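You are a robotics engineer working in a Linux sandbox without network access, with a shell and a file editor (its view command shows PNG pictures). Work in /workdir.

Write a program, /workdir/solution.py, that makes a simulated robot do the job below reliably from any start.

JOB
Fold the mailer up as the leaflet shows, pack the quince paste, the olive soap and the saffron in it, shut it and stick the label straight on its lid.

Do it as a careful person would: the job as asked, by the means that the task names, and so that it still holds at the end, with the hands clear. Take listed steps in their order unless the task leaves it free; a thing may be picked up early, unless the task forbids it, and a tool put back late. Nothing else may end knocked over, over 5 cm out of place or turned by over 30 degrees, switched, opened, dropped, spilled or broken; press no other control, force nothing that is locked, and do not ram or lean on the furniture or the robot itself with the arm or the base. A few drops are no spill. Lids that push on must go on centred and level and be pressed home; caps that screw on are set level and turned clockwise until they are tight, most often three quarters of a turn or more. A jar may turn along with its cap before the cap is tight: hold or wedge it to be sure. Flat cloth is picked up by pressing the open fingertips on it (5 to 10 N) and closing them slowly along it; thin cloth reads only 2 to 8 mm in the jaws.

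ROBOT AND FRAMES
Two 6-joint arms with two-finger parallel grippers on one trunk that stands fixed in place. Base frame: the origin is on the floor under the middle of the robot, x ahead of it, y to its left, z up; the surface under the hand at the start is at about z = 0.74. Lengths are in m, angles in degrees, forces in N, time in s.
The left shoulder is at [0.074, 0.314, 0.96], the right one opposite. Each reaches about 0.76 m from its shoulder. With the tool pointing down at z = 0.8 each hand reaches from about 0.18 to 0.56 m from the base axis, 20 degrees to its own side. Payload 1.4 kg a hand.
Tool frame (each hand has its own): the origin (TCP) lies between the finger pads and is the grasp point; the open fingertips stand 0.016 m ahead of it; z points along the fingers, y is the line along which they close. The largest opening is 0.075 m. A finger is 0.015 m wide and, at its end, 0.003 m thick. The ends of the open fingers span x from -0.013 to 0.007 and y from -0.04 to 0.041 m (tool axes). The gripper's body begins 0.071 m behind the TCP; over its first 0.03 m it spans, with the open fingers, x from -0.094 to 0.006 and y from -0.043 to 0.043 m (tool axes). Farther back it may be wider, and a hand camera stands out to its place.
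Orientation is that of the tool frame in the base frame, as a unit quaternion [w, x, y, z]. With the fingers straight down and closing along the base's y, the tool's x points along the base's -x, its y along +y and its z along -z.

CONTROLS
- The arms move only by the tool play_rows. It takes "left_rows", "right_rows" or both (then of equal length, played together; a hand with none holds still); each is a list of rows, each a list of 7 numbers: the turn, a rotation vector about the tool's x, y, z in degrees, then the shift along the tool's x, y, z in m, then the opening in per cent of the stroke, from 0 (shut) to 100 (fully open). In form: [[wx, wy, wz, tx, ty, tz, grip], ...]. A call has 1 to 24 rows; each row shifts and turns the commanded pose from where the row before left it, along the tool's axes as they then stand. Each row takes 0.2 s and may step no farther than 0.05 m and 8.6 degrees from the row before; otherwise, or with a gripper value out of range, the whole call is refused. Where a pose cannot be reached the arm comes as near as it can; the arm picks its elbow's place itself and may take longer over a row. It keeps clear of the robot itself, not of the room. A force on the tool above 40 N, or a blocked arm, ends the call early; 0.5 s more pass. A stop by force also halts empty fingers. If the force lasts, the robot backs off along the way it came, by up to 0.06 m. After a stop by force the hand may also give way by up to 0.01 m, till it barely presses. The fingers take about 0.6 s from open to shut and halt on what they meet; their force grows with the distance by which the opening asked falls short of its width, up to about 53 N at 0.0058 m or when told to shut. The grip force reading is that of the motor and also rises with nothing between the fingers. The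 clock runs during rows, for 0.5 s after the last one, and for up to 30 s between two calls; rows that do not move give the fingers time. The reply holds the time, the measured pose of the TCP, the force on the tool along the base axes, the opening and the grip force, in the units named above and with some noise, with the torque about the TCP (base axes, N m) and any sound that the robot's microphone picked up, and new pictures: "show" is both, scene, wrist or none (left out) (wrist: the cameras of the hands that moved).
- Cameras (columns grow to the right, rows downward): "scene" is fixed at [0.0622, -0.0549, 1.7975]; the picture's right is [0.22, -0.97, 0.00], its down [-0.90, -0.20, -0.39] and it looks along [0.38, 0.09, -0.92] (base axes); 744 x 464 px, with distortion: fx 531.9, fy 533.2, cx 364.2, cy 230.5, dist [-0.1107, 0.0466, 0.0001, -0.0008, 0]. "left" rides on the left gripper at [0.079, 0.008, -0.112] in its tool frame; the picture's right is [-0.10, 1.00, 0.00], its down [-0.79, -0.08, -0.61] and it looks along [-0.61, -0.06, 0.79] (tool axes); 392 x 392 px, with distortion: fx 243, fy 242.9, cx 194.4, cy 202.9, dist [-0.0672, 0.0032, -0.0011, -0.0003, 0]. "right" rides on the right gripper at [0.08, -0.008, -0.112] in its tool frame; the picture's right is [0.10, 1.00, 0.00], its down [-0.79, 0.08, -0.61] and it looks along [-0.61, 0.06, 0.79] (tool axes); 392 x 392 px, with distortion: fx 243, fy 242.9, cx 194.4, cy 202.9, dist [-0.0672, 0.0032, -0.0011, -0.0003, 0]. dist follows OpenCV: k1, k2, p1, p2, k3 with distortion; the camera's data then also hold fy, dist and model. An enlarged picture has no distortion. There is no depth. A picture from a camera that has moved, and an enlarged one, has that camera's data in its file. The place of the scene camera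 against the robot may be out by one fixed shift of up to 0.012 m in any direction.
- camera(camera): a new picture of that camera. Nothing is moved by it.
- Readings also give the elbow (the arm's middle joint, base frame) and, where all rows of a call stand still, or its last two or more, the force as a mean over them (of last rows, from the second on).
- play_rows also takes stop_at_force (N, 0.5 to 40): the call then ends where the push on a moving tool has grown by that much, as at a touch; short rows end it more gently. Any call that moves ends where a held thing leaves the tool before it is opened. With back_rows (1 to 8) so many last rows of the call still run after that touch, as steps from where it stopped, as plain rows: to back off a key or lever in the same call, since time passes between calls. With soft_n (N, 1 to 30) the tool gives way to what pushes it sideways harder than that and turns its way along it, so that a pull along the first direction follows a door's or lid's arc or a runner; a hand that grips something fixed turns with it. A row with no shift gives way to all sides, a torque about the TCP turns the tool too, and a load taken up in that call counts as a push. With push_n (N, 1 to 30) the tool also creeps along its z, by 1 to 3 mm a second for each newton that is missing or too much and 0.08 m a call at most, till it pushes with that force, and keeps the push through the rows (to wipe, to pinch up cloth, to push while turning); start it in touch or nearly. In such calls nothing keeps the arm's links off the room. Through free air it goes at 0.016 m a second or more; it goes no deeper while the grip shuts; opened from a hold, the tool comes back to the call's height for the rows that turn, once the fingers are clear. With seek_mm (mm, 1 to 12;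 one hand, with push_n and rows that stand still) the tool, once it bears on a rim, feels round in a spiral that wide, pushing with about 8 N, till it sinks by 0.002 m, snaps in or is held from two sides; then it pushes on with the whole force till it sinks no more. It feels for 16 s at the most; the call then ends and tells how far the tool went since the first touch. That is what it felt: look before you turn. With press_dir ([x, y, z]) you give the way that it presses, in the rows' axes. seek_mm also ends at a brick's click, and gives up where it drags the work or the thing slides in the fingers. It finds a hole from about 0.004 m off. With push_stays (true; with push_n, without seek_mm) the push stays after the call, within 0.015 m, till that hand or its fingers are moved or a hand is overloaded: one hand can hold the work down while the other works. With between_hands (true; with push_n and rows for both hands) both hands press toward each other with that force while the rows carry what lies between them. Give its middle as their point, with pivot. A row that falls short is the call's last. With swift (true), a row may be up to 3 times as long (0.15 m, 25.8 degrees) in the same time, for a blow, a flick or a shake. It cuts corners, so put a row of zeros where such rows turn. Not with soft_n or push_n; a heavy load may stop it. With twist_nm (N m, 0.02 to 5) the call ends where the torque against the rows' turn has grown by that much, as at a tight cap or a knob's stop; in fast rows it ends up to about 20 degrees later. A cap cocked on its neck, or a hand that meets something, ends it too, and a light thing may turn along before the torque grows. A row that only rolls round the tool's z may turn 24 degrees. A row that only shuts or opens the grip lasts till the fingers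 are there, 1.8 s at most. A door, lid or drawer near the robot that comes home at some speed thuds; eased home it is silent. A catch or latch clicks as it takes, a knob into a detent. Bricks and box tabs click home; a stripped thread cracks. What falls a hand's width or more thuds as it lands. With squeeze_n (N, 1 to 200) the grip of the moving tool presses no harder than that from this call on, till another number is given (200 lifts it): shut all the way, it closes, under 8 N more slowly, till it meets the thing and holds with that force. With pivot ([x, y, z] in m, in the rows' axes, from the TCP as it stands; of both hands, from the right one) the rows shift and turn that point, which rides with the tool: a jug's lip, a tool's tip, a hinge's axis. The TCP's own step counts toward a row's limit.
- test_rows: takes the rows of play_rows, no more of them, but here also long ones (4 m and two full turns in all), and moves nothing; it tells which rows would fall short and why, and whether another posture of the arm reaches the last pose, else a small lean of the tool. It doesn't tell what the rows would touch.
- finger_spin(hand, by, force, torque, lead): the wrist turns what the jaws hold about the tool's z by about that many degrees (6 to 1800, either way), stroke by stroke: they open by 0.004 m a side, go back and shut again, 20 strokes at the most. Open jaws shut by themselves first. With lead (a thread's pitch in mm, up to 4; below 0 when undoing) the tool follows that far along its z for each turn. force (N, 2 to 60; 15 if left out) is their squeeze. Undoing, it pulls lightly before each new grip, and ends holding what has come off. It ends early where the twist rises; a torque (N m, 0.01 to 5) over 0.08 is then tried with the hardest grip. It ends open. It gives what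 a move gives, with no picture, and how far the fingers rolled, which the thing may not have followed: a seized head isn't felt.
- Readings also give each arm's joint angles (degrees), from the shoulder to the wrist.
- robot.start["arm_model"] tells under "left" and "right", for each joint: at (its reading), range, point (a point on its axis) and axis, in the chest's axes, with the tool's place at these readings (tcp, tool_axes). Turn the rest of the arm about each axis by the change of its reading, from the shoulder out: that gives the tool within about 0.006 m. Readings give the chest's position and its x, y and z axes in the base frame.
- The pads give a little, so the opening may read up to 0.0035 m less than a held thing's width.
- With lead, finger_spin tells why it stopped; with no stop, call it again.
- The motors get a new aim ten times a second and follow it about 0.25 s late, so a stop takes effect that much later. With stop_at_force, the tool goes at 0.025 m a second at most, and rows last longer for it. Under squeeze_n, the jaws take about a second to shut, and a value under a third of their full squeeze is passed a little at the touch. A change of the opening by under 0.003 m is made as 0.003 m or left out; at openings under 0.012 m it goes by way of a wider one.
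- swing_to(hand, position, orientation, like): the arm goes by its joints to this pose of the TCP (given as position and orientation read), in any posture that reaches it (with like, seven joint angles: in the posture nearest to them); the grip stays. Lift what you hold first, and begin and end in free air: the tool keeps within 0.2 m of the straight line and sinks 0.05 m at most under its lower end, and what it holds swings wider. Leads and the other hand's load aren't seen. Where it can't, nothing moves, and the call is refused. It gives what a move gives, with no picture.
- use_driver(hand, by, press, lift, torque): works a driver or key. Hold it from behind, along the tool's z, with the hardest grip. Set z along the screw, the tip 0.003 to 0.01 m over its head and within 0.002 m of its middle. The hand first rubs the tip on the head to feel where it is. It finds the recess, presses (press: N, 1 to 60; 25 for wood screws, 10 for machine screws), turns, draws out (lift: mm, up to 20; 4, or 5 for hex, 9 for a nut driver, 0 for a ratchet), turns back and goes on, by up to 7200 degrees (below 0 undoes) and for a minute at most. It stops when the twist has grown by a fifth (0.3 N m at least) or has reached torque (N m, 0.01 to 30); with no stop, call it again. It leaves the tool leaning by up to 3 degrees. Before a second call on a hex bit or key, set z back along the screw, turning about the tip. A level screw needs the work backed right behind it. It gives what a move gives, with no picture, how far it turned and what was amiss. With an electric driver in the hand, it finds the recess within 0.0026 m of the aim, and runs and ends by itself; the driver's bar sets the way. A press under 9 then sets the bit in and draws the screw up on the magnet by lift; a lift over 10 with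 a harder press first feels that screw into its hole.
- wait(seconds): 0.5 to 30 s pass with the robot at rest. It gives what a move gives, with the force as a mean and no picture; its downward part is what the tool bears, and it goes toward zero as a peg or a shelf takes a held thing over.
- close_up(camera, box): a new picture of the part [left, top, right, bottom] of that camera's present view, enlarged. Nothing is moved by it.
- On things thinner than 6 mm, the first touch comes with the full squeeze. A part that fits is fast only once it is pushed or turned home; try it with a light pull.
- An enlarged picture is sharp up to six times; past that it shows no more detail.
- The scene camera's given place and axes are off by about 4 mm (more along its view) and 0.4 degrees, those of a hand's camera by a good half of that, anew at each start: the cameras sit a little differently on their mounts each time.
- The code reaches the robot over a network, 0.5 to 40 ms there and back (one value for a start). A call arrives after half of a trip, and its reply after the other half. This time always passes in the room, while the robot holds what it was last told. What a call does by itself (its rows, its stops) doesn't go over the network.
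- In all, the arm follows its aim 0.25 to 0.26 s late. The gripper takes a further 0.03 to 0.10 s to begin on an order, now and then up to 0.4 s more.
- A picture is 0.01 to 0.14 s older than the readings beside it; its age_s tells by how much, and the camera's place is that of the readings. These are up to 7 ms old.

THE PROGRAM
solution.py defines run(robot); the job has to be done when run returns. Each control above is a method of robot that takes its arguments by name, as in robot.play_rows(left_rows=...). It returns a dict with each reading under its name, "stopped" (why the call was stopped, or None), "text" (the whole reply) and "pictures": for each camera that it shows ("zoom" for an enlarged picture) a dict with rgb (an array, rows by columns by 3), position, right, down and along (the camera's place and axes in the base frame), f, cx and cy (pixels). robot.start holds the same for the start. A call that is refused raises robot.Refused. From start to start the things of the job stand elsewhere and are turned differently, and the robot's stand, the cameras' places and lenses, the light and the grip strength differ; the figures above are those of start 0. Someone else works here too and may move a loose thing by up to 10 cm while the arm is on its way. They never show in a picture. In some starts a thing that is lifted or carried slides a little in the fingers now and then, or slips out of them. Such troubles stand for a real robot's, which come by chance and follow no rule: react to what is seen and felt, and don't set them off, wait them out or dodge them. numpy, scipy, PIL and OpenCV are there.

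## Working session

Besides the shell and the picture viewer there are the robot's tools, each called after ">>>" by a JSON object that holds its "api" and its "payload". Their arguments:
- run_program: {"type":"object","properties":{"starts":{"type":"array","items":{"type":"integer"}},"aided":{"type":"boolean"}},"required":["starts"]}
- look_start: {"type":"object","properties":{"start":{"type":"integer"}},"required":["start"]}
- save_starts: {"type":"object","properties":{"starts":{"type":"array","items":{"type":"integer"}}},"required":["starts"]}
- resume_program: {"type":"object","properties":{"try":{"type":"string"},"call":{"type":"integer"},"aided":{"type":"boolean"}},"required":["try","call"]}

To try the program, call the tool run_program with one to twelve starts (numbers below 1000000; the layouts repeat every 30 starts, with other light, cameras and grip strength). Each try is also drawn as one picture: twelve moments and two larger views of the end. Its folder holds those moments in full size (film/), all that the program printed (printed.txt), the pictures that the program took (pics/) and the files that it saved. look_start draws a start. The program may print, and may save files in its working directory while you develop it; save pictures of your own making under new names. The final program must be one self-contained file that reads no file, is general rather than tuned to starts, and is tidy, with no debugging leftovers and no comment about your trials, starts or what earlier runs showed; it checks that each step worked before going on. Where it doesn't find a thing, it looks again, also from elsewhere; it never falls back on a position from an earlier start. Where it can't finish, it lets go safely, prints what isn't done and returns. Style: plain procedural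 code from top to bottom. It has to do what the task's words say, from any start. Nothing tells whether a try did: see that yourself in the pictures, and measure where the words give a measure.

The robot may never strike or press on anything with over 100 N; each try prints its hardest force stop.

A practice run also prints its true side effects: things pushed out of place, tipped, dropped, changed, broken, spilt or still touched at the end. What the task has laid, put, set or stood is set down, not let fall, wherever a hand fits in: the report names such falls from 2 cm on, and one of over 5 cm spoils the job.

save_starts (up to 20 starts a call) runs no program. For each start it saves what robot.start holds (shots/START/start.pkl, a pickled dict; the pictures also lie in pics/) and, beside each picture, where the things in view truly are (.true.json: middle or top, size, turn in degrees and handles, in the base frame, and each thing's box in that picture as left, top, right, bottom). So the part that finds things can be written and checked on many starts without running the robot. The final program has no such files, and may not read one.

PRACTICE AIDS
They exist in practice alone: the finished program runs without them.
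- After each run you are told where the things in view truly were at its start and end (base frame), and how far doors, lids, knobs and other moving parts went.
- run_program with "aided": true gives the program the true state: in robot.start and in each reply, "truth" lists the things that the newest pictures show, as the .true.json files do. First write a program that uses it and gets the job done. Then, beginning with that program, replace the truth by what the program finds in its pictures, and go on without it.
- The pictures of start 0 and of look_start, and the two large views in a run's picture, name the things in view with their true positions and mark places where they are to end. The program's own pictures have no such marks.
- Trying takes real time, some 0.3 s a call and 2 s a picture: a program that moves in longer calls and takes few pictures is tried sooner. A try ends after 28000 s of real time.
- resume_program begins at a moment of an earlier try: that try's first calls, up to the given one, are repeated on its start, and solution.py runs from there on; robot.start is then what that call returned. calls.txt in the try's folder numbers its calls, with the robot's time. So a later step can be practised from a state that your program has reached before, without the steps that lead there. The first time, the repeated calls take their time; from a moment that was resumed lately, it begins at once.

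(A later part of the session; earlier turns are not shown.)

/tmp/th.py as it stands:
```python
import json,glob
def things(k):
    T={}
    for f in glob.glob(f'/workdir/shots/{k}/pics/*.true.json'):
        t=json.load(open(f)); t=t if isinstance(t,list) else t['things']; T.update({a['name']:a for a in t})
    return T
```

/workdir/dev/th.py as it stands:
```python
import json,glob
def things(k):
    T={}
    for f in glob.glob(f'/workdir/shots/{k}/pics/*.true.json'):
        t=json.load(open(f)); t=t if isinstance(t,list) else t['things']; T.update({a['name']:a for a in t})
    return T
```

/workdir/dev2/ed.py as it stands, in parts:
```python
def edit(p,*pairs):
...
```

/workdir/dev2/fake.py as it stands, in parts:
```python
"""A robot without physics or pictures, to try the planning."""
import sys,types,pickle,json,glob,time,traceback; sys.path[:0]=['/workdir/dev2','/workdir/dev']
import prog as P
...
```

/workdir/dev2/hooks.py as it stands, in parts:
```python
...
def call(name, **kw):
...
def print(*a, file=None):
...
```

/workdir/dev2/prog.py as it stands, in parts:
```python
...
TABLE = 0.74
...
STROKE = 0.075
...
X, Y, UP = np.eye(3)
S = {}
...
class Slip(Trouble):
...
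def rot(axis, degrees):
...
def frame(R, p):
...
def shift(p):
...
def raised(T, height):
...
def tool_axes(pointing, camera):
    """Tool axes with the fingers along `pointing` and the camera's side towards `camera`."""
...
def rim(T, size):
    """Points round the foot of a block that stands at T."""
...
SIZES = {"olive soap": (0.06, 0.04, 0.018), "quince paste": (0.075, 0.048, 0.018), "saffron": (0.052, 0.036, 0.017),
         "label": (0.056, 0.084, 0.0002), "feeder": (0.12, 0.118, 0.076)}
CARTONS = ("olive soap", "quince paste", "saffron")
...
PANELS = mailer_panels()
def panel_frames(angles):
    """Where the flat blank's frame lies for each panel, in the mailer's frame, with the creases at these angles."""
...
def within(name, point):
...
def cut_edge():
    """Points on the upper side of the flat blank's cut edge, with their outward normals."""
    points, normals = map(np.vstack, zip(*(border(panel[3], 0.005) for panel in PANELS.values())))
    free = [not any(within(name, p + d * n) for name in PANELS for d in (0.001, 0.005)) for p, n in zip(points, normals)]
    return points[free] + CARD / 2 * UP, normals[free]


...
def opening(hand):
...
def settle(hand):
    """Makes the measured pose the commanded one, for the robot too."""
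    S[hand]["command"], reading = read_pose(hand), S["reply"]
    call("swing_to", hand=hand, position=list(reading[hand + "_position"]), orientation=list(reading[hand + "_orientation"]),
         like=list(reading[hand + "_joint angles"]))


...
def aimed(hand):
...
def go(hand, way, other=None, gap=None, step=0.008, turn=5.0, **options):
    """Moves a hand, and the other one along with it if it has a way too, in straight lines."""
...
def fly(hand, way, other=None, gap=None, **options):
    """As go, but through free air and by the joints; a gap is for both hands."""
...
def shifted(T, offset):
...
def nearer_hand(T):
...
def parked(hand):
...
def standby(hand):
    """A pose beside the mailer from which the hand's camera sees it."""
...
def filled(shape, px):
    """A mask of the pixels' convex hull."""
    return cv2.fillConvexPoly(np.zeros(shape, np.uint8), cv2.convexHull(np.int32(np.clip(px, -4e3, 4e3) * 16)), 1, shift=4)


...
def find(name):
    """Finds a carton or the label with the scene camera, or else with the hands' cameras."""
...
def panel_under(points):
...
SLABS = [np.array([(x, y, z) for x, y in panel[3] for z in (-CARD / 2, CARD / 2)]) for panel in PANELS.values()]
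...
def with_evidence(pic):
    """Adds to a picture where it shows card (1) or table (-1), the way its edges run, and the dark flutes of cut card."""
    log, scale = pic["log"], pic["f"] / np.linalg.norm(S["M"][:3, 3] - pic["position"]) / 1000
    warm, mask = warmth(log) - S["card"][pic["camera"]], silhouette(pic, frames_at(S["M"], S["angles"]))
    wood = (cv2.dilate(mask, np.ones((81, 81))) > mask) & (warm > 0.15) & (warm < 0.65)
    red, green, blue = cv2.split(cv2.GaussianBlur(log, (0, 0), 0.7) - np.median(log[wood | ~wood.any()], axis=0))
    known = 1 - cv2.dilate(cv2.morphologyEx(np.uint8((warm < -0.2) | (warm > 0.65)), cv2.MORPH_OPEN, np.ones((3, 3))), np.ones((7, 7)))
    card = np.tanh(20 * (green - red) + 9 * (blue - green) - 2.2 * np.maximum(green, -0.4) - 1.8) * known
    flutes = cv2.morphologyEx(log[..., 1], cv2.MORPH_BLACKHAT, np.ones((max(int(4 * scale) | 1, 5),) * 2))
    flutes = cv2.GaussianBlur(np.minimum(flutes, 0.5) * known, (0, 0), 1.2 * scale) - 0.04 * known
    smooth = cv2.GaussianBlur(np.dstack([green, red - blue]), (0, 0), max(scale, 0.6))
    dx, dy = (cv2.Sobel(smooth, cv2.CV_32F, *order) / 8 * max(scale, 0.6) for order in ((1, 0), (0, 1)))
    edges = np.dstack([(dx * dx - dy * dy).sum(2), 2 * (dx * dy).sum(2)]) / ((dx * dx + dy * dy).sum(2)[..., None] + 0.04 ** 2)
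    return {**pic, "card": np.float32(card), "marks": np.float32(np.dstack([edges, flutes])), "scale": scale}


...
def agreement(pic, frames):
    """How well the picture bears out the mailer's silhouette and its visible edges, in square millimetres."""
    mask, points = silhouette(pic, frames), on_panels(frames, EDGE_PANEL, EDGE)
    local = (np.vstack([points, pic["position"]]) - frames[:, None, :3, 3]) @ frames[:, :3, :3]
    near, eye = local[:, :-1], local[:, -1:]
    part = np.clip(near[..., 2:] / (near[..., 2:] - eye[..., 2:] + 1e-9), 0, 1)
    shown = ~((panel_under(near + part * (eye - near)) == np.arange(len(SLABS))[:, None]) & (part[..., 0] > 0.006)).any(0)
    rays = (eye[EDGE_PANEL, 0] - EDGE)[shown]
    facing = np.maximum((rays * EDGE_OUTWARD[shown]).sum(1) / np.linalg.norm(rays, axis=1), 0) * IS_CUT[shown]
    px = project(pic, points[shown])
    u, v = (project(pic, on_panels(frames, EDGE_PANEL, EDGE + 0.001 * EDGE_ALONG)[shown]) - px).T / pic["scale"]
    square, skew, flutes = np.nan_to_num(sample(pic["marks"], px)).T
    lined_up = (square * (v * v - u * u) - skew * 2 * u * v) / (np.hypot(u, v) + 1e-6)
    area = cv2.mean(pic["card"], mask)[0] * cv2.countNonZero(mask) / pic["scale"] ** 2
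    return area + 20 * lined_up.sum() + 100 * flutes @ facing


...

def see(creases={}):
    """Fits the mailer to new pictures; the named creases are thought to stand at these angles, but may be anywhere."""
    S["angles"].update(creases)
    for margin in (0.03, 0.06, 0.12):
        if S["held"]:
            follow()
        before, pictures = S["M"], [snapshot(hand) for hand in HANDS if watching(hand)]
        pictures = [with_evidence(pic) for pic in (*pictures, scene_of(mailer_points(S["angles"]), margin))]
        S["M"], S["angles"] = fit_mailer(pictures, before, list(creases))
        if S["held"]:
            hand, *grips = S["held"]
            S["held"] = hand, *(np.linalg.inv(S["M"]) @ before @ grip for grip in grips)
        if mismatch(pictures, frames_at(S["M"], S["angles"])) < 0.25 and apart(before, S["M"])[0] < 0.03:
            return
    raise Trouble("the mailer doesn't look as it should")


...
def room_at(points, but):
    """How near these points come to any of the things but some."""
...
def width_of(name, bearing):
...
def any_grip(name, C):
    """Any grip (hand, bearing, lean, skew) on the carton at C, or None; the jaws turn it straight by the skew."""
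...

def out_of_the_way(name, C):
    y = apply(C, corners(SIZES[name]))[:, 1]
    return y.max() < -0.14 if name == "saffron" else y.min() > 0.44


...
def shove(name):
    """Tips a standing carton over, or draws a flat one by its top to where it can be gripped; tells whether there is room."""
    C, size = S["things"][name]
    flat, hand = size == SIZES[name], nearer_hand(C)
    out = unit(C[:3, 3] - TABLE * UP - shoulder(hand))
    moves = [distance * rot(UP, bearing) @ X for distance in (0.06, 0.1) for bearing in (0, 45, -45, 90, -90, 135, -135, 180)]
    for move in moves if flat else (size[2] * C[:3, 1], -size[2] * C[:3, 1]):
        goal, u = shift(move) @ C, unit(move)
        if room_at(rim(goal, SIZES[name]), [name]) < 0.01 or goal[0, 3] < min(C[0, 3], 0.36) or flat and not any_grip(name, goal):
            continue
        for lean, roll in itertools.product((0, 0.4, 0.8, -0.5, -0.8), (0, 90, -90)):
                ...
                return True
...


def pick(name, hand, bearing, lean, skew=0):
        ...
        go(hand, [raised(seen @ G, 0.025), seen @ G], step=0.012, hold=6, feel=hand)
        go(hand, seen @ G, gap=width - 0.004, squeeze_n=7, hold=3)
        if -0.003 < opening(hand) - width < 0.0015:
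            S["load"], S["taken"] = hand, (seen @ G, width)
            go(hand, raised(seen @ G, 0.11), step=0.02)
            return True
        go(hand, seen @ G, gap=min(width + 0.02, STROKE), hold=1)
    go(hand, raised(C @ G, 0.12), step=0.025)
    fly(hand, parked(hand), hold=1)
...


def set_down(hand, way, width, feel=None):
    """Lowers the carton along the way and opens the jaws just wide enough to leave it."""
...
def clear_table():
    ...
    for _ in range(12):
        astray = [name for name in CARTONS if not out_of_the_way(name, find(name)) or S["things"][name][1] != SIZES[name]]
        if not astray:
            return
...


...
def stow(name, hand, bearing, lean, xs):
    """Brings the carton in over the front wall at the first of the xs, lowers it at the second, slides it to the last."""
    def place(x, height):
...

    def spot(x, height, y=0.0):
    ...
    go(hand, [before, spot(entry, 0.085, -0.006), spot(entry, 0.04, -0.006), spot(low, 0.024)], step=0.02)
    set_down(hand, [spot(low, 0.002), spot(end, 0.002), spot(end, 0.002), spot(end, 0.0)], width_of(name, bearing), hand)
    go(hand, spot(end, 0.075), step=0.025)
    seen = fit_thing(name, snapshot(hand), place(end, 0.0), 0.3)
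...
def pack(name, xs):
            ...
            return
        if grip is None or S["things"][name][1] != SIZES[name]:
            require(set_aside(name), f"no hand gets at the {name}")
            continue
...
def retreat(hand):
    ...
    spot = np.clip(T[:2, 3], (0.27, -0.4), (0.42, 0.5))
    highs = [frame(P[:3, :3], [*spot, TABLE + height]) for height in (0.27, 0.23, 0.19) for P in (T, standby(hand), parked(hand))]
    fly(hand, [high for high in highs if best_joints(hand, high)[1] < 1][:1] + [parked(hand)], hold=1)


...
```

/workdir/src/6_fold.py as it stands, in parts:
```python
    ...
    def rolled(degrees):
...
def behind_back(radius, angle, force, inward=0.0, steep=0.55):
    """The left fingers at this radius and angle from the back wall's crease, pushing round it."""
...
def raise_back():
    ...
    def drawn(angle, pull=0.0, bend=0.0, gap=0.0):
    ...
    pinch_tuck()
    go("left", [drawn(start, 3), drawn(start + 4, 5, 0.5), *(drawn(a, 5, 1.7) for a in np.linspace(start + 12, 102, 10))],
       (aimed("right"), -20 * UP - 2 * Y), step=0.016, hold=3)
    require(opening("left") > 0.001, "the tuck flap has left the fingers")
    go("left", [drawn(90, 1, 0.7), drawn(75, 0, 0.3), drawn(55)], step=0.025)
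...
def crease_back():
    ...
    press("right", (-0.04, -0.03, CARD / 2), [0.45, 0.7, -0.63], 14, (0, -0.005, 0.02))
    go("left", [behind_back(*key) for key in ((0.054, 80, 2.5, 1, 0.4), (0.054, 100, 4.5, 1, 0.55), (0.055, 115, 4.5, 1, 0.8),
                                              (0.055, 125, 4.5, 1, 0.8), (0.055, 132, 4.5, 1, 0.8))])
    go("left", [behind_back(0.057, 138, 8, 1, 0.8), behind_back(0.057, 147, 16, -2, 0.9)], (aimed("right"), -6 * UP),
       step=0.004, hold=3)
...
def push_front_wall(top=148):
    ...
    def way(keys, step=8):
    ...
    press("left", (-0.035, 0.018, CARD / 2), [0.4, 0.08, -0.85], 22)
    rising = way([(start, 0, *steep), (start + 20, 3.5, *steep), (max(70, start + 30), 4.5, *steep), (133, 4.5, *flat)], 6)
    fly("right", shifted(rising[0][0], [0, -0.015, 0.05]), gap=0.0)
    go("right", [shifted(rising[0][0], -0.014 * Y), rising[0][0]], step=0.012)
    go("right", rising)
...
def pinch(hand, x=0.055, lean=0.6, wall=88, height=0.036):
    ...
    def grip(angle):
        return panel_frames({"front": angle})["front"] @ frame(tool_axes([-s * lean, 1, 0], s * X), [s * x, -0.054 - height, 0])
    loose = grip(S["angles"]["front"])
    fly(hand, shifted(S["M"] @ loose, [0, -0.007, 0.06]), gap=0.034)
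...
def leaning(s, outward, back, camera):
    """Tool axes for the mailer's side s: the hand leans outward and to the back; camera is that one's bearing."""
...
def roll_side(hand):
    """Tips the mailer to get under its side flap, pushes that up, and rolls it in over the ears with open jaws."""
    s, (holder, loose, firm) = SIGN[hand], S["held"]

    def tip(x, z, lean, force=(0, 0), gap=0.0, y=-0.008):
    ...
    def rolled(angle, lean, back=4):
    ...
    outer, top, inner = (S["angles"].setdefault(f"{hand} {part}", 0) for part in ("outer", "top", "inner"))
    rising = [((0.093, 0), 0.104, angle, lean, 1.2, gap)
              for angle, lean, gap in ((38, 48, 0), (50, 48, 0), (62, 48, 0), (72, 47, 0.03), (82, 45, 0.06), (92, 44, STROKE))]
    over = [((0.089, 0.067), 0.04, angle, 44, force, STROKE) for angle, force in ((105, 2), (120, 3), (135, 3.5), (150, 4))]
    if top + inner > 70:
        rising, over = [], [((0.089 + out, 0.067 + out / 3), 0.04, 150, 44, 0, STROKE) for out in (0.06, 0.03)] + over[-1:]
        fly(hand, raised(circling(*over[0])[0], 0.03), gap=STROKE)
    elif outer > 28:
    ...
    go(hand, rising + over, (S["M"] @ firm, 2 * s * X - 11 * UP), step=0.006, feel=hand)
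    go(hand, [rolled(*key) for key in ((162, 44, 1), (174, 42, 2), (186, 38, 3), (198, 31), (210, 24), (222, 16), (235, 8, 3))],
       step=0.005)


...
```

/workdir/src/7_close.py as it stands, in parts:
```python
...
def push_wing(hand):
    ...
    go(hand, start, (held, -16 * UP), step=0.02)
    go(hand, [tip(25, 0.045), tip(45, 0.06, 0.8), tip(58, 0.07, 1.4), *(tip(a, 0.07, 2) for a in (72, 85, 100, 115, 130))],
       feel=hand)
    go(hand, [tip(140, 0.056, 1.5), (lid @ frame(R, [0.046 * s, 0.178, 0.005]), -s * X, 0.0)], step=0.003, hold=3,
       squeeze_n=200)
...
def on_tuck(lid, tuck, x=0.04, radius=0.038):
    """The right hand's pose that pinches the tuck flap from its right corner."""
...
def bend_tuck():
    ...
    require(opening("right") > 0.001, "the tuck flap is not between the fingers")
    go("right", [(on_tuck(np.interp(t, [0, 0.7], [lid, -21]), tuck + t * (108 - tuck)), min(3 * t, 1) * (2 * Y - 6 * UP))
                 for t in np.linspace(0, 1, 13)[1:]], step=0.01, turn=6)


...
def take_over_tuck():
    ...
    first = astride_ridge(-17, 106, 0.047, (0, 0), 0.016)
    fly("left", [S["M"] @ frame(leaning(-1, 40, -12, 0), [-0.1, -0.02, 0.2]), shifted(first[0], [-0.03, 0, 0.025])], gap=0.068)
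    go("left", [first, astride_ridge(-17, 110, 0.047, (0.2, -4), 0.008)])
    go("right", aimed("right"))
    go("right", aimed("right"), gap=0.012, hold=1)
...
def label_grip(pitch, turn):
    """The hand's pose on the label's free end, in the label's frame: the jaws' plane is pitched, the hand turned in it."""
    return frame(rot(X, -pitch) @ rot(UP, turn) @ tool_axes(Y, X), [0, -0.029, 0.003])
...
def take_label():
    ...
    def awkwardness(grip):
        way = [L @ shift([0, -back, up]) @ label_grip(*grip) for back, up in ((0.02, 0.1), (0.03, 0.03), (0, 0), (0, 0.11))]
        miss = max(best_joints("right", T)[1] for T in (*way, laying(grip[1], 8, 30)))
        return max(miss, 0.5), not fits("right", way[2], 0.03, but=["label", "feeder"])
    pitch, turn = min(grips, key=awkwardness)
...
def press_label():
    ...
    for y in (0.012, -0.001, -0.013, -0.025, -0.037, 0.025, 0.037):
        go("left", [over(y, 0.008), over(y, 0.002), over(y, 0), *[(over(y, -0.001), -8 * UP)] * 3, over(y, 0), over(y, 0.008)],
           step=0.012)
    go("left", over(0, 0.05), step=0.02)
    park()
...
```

```bash
cd /workdir; cp -r src src_102; cat > /tmp/e.py <<'EOF'
import sys; sys.path.insert(0,'/workdir/dev2')
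from ed import edit
edit('1_geometry.py',
("""    free = [not any(within(name, p + d * n) for name in PANELS for d in (0.001, 0.005)) for p, n in zip(points, normals)]
""","""    free = [not any(within(name, p + d * n) for name in PANELS for d in (0.001, 0.005))
            for p, n in zip(points, normals)]
"""))
edit('2_motion.py',
("""    call("swing_to", hand=hand, position=list(reading[hand + "_position"]), orientation=list(reading[hand + "_orientation"]),
         like=list(reading[hand + "_joint angles"]))
""","""    call("swing_to", hand=hand, position=list(reading[hand + "_position"]),
         orientation=list(reading[hand + "_orientation"]), like=list(reading[hand + "_joint angles"]))
"""))
edit('3_vision.py',
("""    return cv2.fillConvexPoly(np.zeros(shape, np.uint8), cv2.convexHull(np.int32(np.clip(px, -4e3, 4e3) * 16)), 1, shift=4)
""","""    hull = cv2.convexHull(np.int32(np.clip(px, -4e3, 4e3) * 16))
    return cv2.fillConvexPoly(np.zeros(shape, np.uint8), hull, 1, shift=4)
"""))
edit('4_fit.py',
('''"""Adds to a picture where it shows card (1) or table (-1), the way its edges run, and the dark flutes of cut card."""''',
 '''"""Adds to a picture where it shows card (1) or table (-1), how its edges run, and the dark flutes of cut card."""'''),
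("""    known = 1 - cv2.dilate(cv2.morphologyEx(np.uint8((warm < -0.2) | (warm > 0.65)), cv2.MORPH_OPEN, np.ones((3, 3))), np.ones((7, 7)))
""","""    foreign = cv2.morphologyEx(np.uint8((warm < -0.2) | (warm > 0.65)), cv2.MORPH_OPEN, np.ones((3, 3)))
    known = 1 - cv2.dilate(foreign, np.ones((7, 7)))
"""),
("""    edges = np.dstack([(dx * dx - dy * dy).sum(2), 2 * (dx * dy).sum(2)]) / ((dx * dx + dy * dy).sum(2)[..., None] + 0.04 ** 2)
""","""    strength = (dx * dx + dy * dy).sum(2)[..., None] + 0.04 ** 2
    edges = np.dstack([(dx * dx - dy * dy).sum(2), 2 * (dx * dy).sum(2)]) / strength
"""),
("""    shown = ~((panel_under(near + part * (eye - near)) == np.arange(len(SLABS))[:, None]) & (part[..., 0] > 0.006)).any(0)
""","""    crossed = panel_under(near + part * (eye - near)) == np.arange(len(SLABS))[:, None]
    shown = ~(crossed & (part[..., 0] > 0.006)).any(0)
"""),
("""def see(creases={}):
    \"\"\"Fits the mailer to new pictures; the named creases are thought to stand at these angles, but may be anywhere.\"\"\"
    S["angles"].update(creases)
""","""def see(creases=()):
    \"\"\"Fits the mailer to new pictures; the named creases are thought to stand at these angles, but may be anywhere.\"\"\"
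    S["angles"].update(creases)
"""))
edit('5_goods.py',
('''"""Tips a standing carton over, or draws a flat one by its top to where it can be gripped; tells whether there is room."""''',
 '''"""Tips a standing carton over, or draws a flat one by its top to where it can be gripped; tells if it could."""'''),
("""    moves = [distance * rot(UP, bearing) @ X for distance in (0.06, 0.1) for bearing in (0, 45, -45, 90, -90, 135, -135, 180)]
""","""    moves = [distance * rot(UP, bearing) @ X
             for distance in (0.06, 0.1) for bearing in (0, 45, -45, 90, -90, 135, -135, 180)]
"""),
("""        if room_at(rim(goal, SIZES[name]), [name]) < 0.01 or goal[0, 3] < min(C[0, 3], 0.36) or flat and not any_grip(name, goal):
""","""        if (room_at(rim(goal, SIZES[name]), [name]) < 0.01 or goal[0, 3] < min(C[0, 3], 0.36)
                or flat and not any_grip(name, goal)):
"""),
("""        go(hand, seen @ G, gap=width - 0.004, squeeze_n=7, hold=3)
        if -0.003 < opening(hand) - width < 0.0015:
            S["load"], S["taken"] = hand, (seen @ G, width)
            go(hand, raised(seen @ G, 0.11), step=0.02)
            return True
        go(hand, seen @ G, gap=min(width + 0.02, STROKE), hold=1)
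""","""        for _ in range(3 if skew else 1):
            go(hand, seen @ G, gap=width - 0.004, squeeze_n=7, hold=3)
            if -0.003 < opening(hand) - width < 0.0015:
                S["load"], S["taken"] = hand, (seen @ G, width)
                go(hand, raised(seen @ G, 0.11), step=0.02)
                return True
            go(hand, seen @ G, gap=min(width + 0.02, STROKE), hold=1)
"""),
("""        astray = [name for name in CARTONS if not out_of_the_way(name, find(name)) or S["things"][name][1] != SIZES[name]]
""","""        astray = [name for name in CARTONS if not out_of_the_way(name, find(name)) or standing(name)]
"""),
("""        if grip is None or S["things"][name][1] != SIZES[name]:
""","""        if grip is None or standing(name):
"""),
("""    C, size = S["things"][name]
    grip = any_grip(name, C) if size == SIZES[name] else None
""","""    C, size = S["things"][name]
    grip = None if standing(name) else any_grip(name, C)
"""),
("""    flat, hand = size == SIZES[name], nearer_hand(C)
""","""    flat, hand = not standing(name), nearer_hand(C)
"""),
("""def out_of_the_way(name, C):
""","""def standing(name):
    return S["things"][name][1] != SIZES[name]


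def out_of_the_way(name, C):
"""),
('''"""Brings the carton in over the front wall at the first of the xs, lowers it at the second, slides it to the last."""''',
 '''"""Brings the carton in over the front wall at the first x, lowers it at the second and slides it to the last."""'''),
("""    set_down(hand, [spot(low, 0.002), spot(end, 0.002), spot(end, 0.002), spot(end, 0.0)], width_of(name, bearing), hand)
""","""    set_down(hand, [spot(low, 0.002), *[spot(end, 0.002)] * 2, spot(end, 0.0)], width_of(name, bearing), hand)
"""))
edit('6_fold.py',
("""    go("left", [drawn(start, 3), drawn(start + 4, 5, 0.5), *(drawn(a, 5, 1.7) for a in np.linspace(start + 12, 102, 10))],
       (aimed("right"), -20 * UP - 2 * Y), step=0.016, hold=3)
""","""    arc = [drawn(angle, 5, 1.7) for angle in np.linspace(start + 12, 102, 10)]
    go("left", [drawn(start, 3), drawn(start + 4, 5, 0.5), *arc], (aimed("right"), -20 * UP - 2 * Y), step=0.016,
       hold=3)
"""),
("""    go("left", [behind_back(*key) for key in ((0.054, 80, 2.5, 1, 0.4), (0.054, 100, 4.5, 1, 0.55), (0.055, 115, 4.5, 1, 0.8),
                                              (0.055, 125, 4.5, 1, 0.8), (0.055, 132, 4.5, 1, 0.8))])
""","""    go("left", [behind_back(0.054, 80, 2.5, 1, 0.4), behind_back(0.054, 100, 4.5, 1, 0.55),
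                *(behind_back(0.055, angle, 4.5, 1, 0.8) for angle in (115, 125, 132))])
"""),
("""    rising = way([(start, 0, *steep), (start + 20, 3.5, *steep), (max(70, start + 30), 4.5, *steep), (133, 4.5, *flat)], 6)
""","""    rising = way([(start, 0, *steep), (start + 20, 3.5, *steep), (max(70, start + 30), 4.5, *steep),
                  (133, 4.5, *flat)], 6)
"""),
("""        return panel_frames({"front": angle})["front"] @ frame(tool_axes([-s * lean, 1, 0], s * X), [s * x, -0.054 - height, 0])
""","""        on_blank = frame(tool_axes([-s * lean, 1, 0], s * X), [s * x, -0.054 - height, 0])
        return panel_frames({"front": angle})["front"] @ on_blank
"""),
("""    rising = [((0.093, 0), 0.104, angle, lean, 1.2, gap)
              for angle, lean, gap in ((38, 48, 0), (50, 48, 0), (62, 48, 0), (72, 47, 0.03), (82, 45, 0.06), (92, 44, STROKE))]
    over = [((0.089, 0.067), 0.04, angle, 44, force, STROKE) for angle, force in ((105, 2), (120, 3), (135, 3.5), (150, 4))]
    if top + inner > 70:
        rising, over = [], [((0.089 + out, 0.067 + out / 3), 0.04, 150, 44, 0, STROKE) for out in (0.06, 0.03)] + over[-1:]
""","""    rising = [((0.093, 0), 0.104, angle, lean, 1.2, gap) for angle, lean, gap in (
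        (38, 48, 0), (50, 48, 0), (62, 48, 0), (72, 47, 0.03), (82, 45, 0.06), (92, 44, STROKE))]
    over = [((0.089, 0.067), 0.04, angle, 44, force, STROKE)
            for angle, force in ((105, 2), (120, 3), (135, 3.5), (150, 4))]
    if top + inner > 70:
        rising = []
        over = [((0.089 + out, 0.067 + out / 3), 0.04, 150, 44, 0, STROKE) for out in (0.06, 0.03)] + over[-1:]
"""),
("""    go(hand, [rolled(*key) for key in ((162, 44, 1), (174, 42, 2), (186, 38, 3), (198, 31), (210, 24), (222, 16), (235, 8, 3))],
       step=0.005)
""","""    go(hand, [rolled(*key) for key in (
        (162, 44, 1), (174, 42, 2), (186, 38, 3), (198, 31), (210, 24), (222, 16), (235, 8, 3))], step=0.005)
"""))
edit('7_close.py',
("""    go(hand, [tip(25, 0.045), tip(45, 0.06, 0.8), tip(58, 0.07, 1.4), *(tip(a, 0.07, 2) for a in (72, 85, 100, 115, 130))],
       feel=hand)
""","""    go(hand, [tip(25, 0.045), tip(45, 0.06, 0.8), tip(58, 0.07, 1.4),
              *(tip(angle, 0.07, 2) for angle in (72, 85, 100, 115, 130))], feel=hand)
"""),
("""    go("right", [(on_tuck(np.interp(t, [0, 0.7], [lid, -21]), tuck + t * (108 - tuck)), min(3 * t, 1) * (2 * Y - 6 * UP))
                 for t in np.linspace(0, 1, 13)[1:]], step=0.01, turn=6)
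""","""    go("right", [(on_tuck(np.interp(t, [0, 0.7], [lid, -21]), tuck + t * (108 - tuck)),
                  min(3 * t, 1) * (2 * Y - 6 * UP)) for t in np.linspace(0, 1, 13)[1:]], step=0.01, turn=6)
"""),
("""    fly("left", [S["M"] @ frame(leaning(-1, 40, -12, 0), [-0.1, -0.02, 0.2]), shifted(first[0], [-0.03, 0, 0.025])], gap=0.068)
""","""    fly("left", [S["M"] @ frame(leaning(-1, 40, -12, 0), [-0.1, -0.02, 0.2]), shifted(first[0], [-0.03, 0, 0.025])],
        gap=0.068)
"""),
('''"""The hand's pose on the label's free end, in the label's frame: the jaws' plane is pitched, the hand turned in it."""''',
 '''"""The hand's pose on the label's free end, in the label's frame; it is pitched, then turned in the jaws' plane."""'''),
("""        way = [L @ shift([0, -back, up]) @ label_grip(*grip) for back, up in ((0.02, 0.1), (0.03, 0.03), (0, 0), (0, 0.11))]
""","""        way = [L @ shift([0, -back, up]) @ label_grip(*grip)
               for back, up in ((0.02, 0.1), (0.03, 0.03), (0, 0), (0, 0.11))]
"""),
("""        go("left", [over(y, 0.008), over(y, 0.002), over(y, 0), *[(over(y, -0.001), -8 * UP)] * 3, over(y, 0), over(y, 0.008)],
           step=0.012)
""","""        dab = [(over(y, -0.001), -8 * UP)] * 3
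        go("left", [over(y, 0.008), over(y, 0.002), over(y, 0), *dab, over(y, 0), over(y, 0.008)], step=0.012)
"""))
edit('8_run.py',
("""    highs = [frame(P[:3, :3], [*spot, TABLE + height]) for height in (0.27, 0.23, 0.19) for P in (T, standby(hand), parked(hand))]
""","""    highs = [frame(P[:3, :3], [*spot, TABLE + height])
             for height in (0.27, 0.23, 0.19) for P in (T, standby(hand), parked(hand))]
"""))
EOF
python3 /tmp/e.py; awk 'length>120 {print FILENAME": "FNR": "length}' src/*.py; python3 dev2/build.py -; python3 -m pyflakes dev2/prog.py 2>&1 | head; grep -n "def see\|creases" dev2/hooks.py dev2/fake.py
```

```text
python3.13: No module named pyflakes
dev2/hooks.py:94:def see(creases={}, **kw):
dev2/hooks.py:95:    D["ask"] = dict(creases)
dev2/hooks.py:99:    try: _see(creases)
dev2/hooks.py:102:        say('.' * (D['depth'] + 1) + f"see @{D['n']} {''.join(s['pic']['camera'][0] for s in D['shots'][n0:])} {off(M0, true_pose())}->{off(S['M'], true_pose())} m{D['mis']:.2f} " + ' '.join(f"{'*' * (k in creases)}{_short(k)}{v:.0f}/{ta.get(k, np.nan):.0f}" for k, v in S["angles"].items() if k in creases or abs(v - ta.get(k, v)) > 6))
dev2/fake.py:34:def see(creases={},**kw): S['angles'].update(creases)
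```

```bash
cd /workdir; cat > /tmp/unused.py <<'EOF'
import ast,re,collections
src=open('/workdir/dev2/prog.py').read()
t=ast.parse(src)
names=collections.Counter(n.id for n in ast.walk(t) if isinstance(n,ast.Name) and isinstance(n.ctx,ast.Load))
for n in t.body:
    if isinstance(n,(ast.FunctionDef,ast.ClassDef)) and not names[n.name]: print('unused',n.name)
    if isinstance(n,ast.Assign):
        for x in ast.walk(n.targets[0]):
            if isinstance(x,ast.Name) and not names[x.id]: print('unused const',x.id)
for f in ast.walk(t):
    if isinstance(f,ast.FunctionDef):
        st={n.id for n in ast.walk(f) if isinstance(n,ast.Name) and isinstance(n.ctx,ast.Store)}|{a.arg for a in f.args.args}
        ld={n.id for n in ast.walk(f) if isinstance(n,ast.Name) and isinstance(n.ctx,ast.Load)}
        u=st-ld-{'_'}
        if u: print(f.name,'unused locals',u)
import builtins
defined={n.name for n in ast.walk(t) if isinstance(n,(ast.FunctionDef,ast.ClassDef))}|{n.id for n in ast.walk(t) if isinstance(n,ast.Name) and isinstance(n.ctx,ast.Store)}|{a.arg for n in ast.walk(t) if isinstance(n,ast.arguments) for a in n.args+n.kwonlyargs+[x for x in (n.vararg,n.kwarg) if x]}|set(dir(builtins))|{'np','cv2','re','itertools','least_squares','Rotation','trouble','refusal'}
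print('undefined',set(names)-defined)
EOF
python3 /tmp/unused.py; time python3 dev2/fake.py "[0,19]" 1 13 3.5 | tail -8
```

```text
unused run
roll_side unused locals {'loose'}
undefined set()
0  23 54 91 145 173 183 278 373 514 604 652 721 calls 373 views [3, 3, 3, 3] drags 2 [('olive soap', ('left', 180, 35), [0.38, 0.49]), ('saffron', ('right', 0, 35), [0.38, -0.21])] cpu 6
19  69 116 153 206 235 244 339 434 553 642 690 761 calls 392 views [3, 3, 3, 3] drags 3 [('olive soap', ('left', 0, 45), [0.38, 0.49]), ('quince paste', ('left', 180, 20), [0.48, 0.49]), ('saffron', ('right', 270, 55), [0.38, -0.21])] cpu 8
real	0m14.279s
user	0m14.270s
sys	0m0.110s
```

```bash
cd /workdir; sed -i 's/s, (holder, loose, firm) = SIGN\[hand\], S\["held"\]/s, (holder, _, firm) = SIGN[hand], S["held"]/' src/6_fold.py; python3 dev2/build.py 'steps(0,13,cheat=False)'
```

```text
(no output)
```

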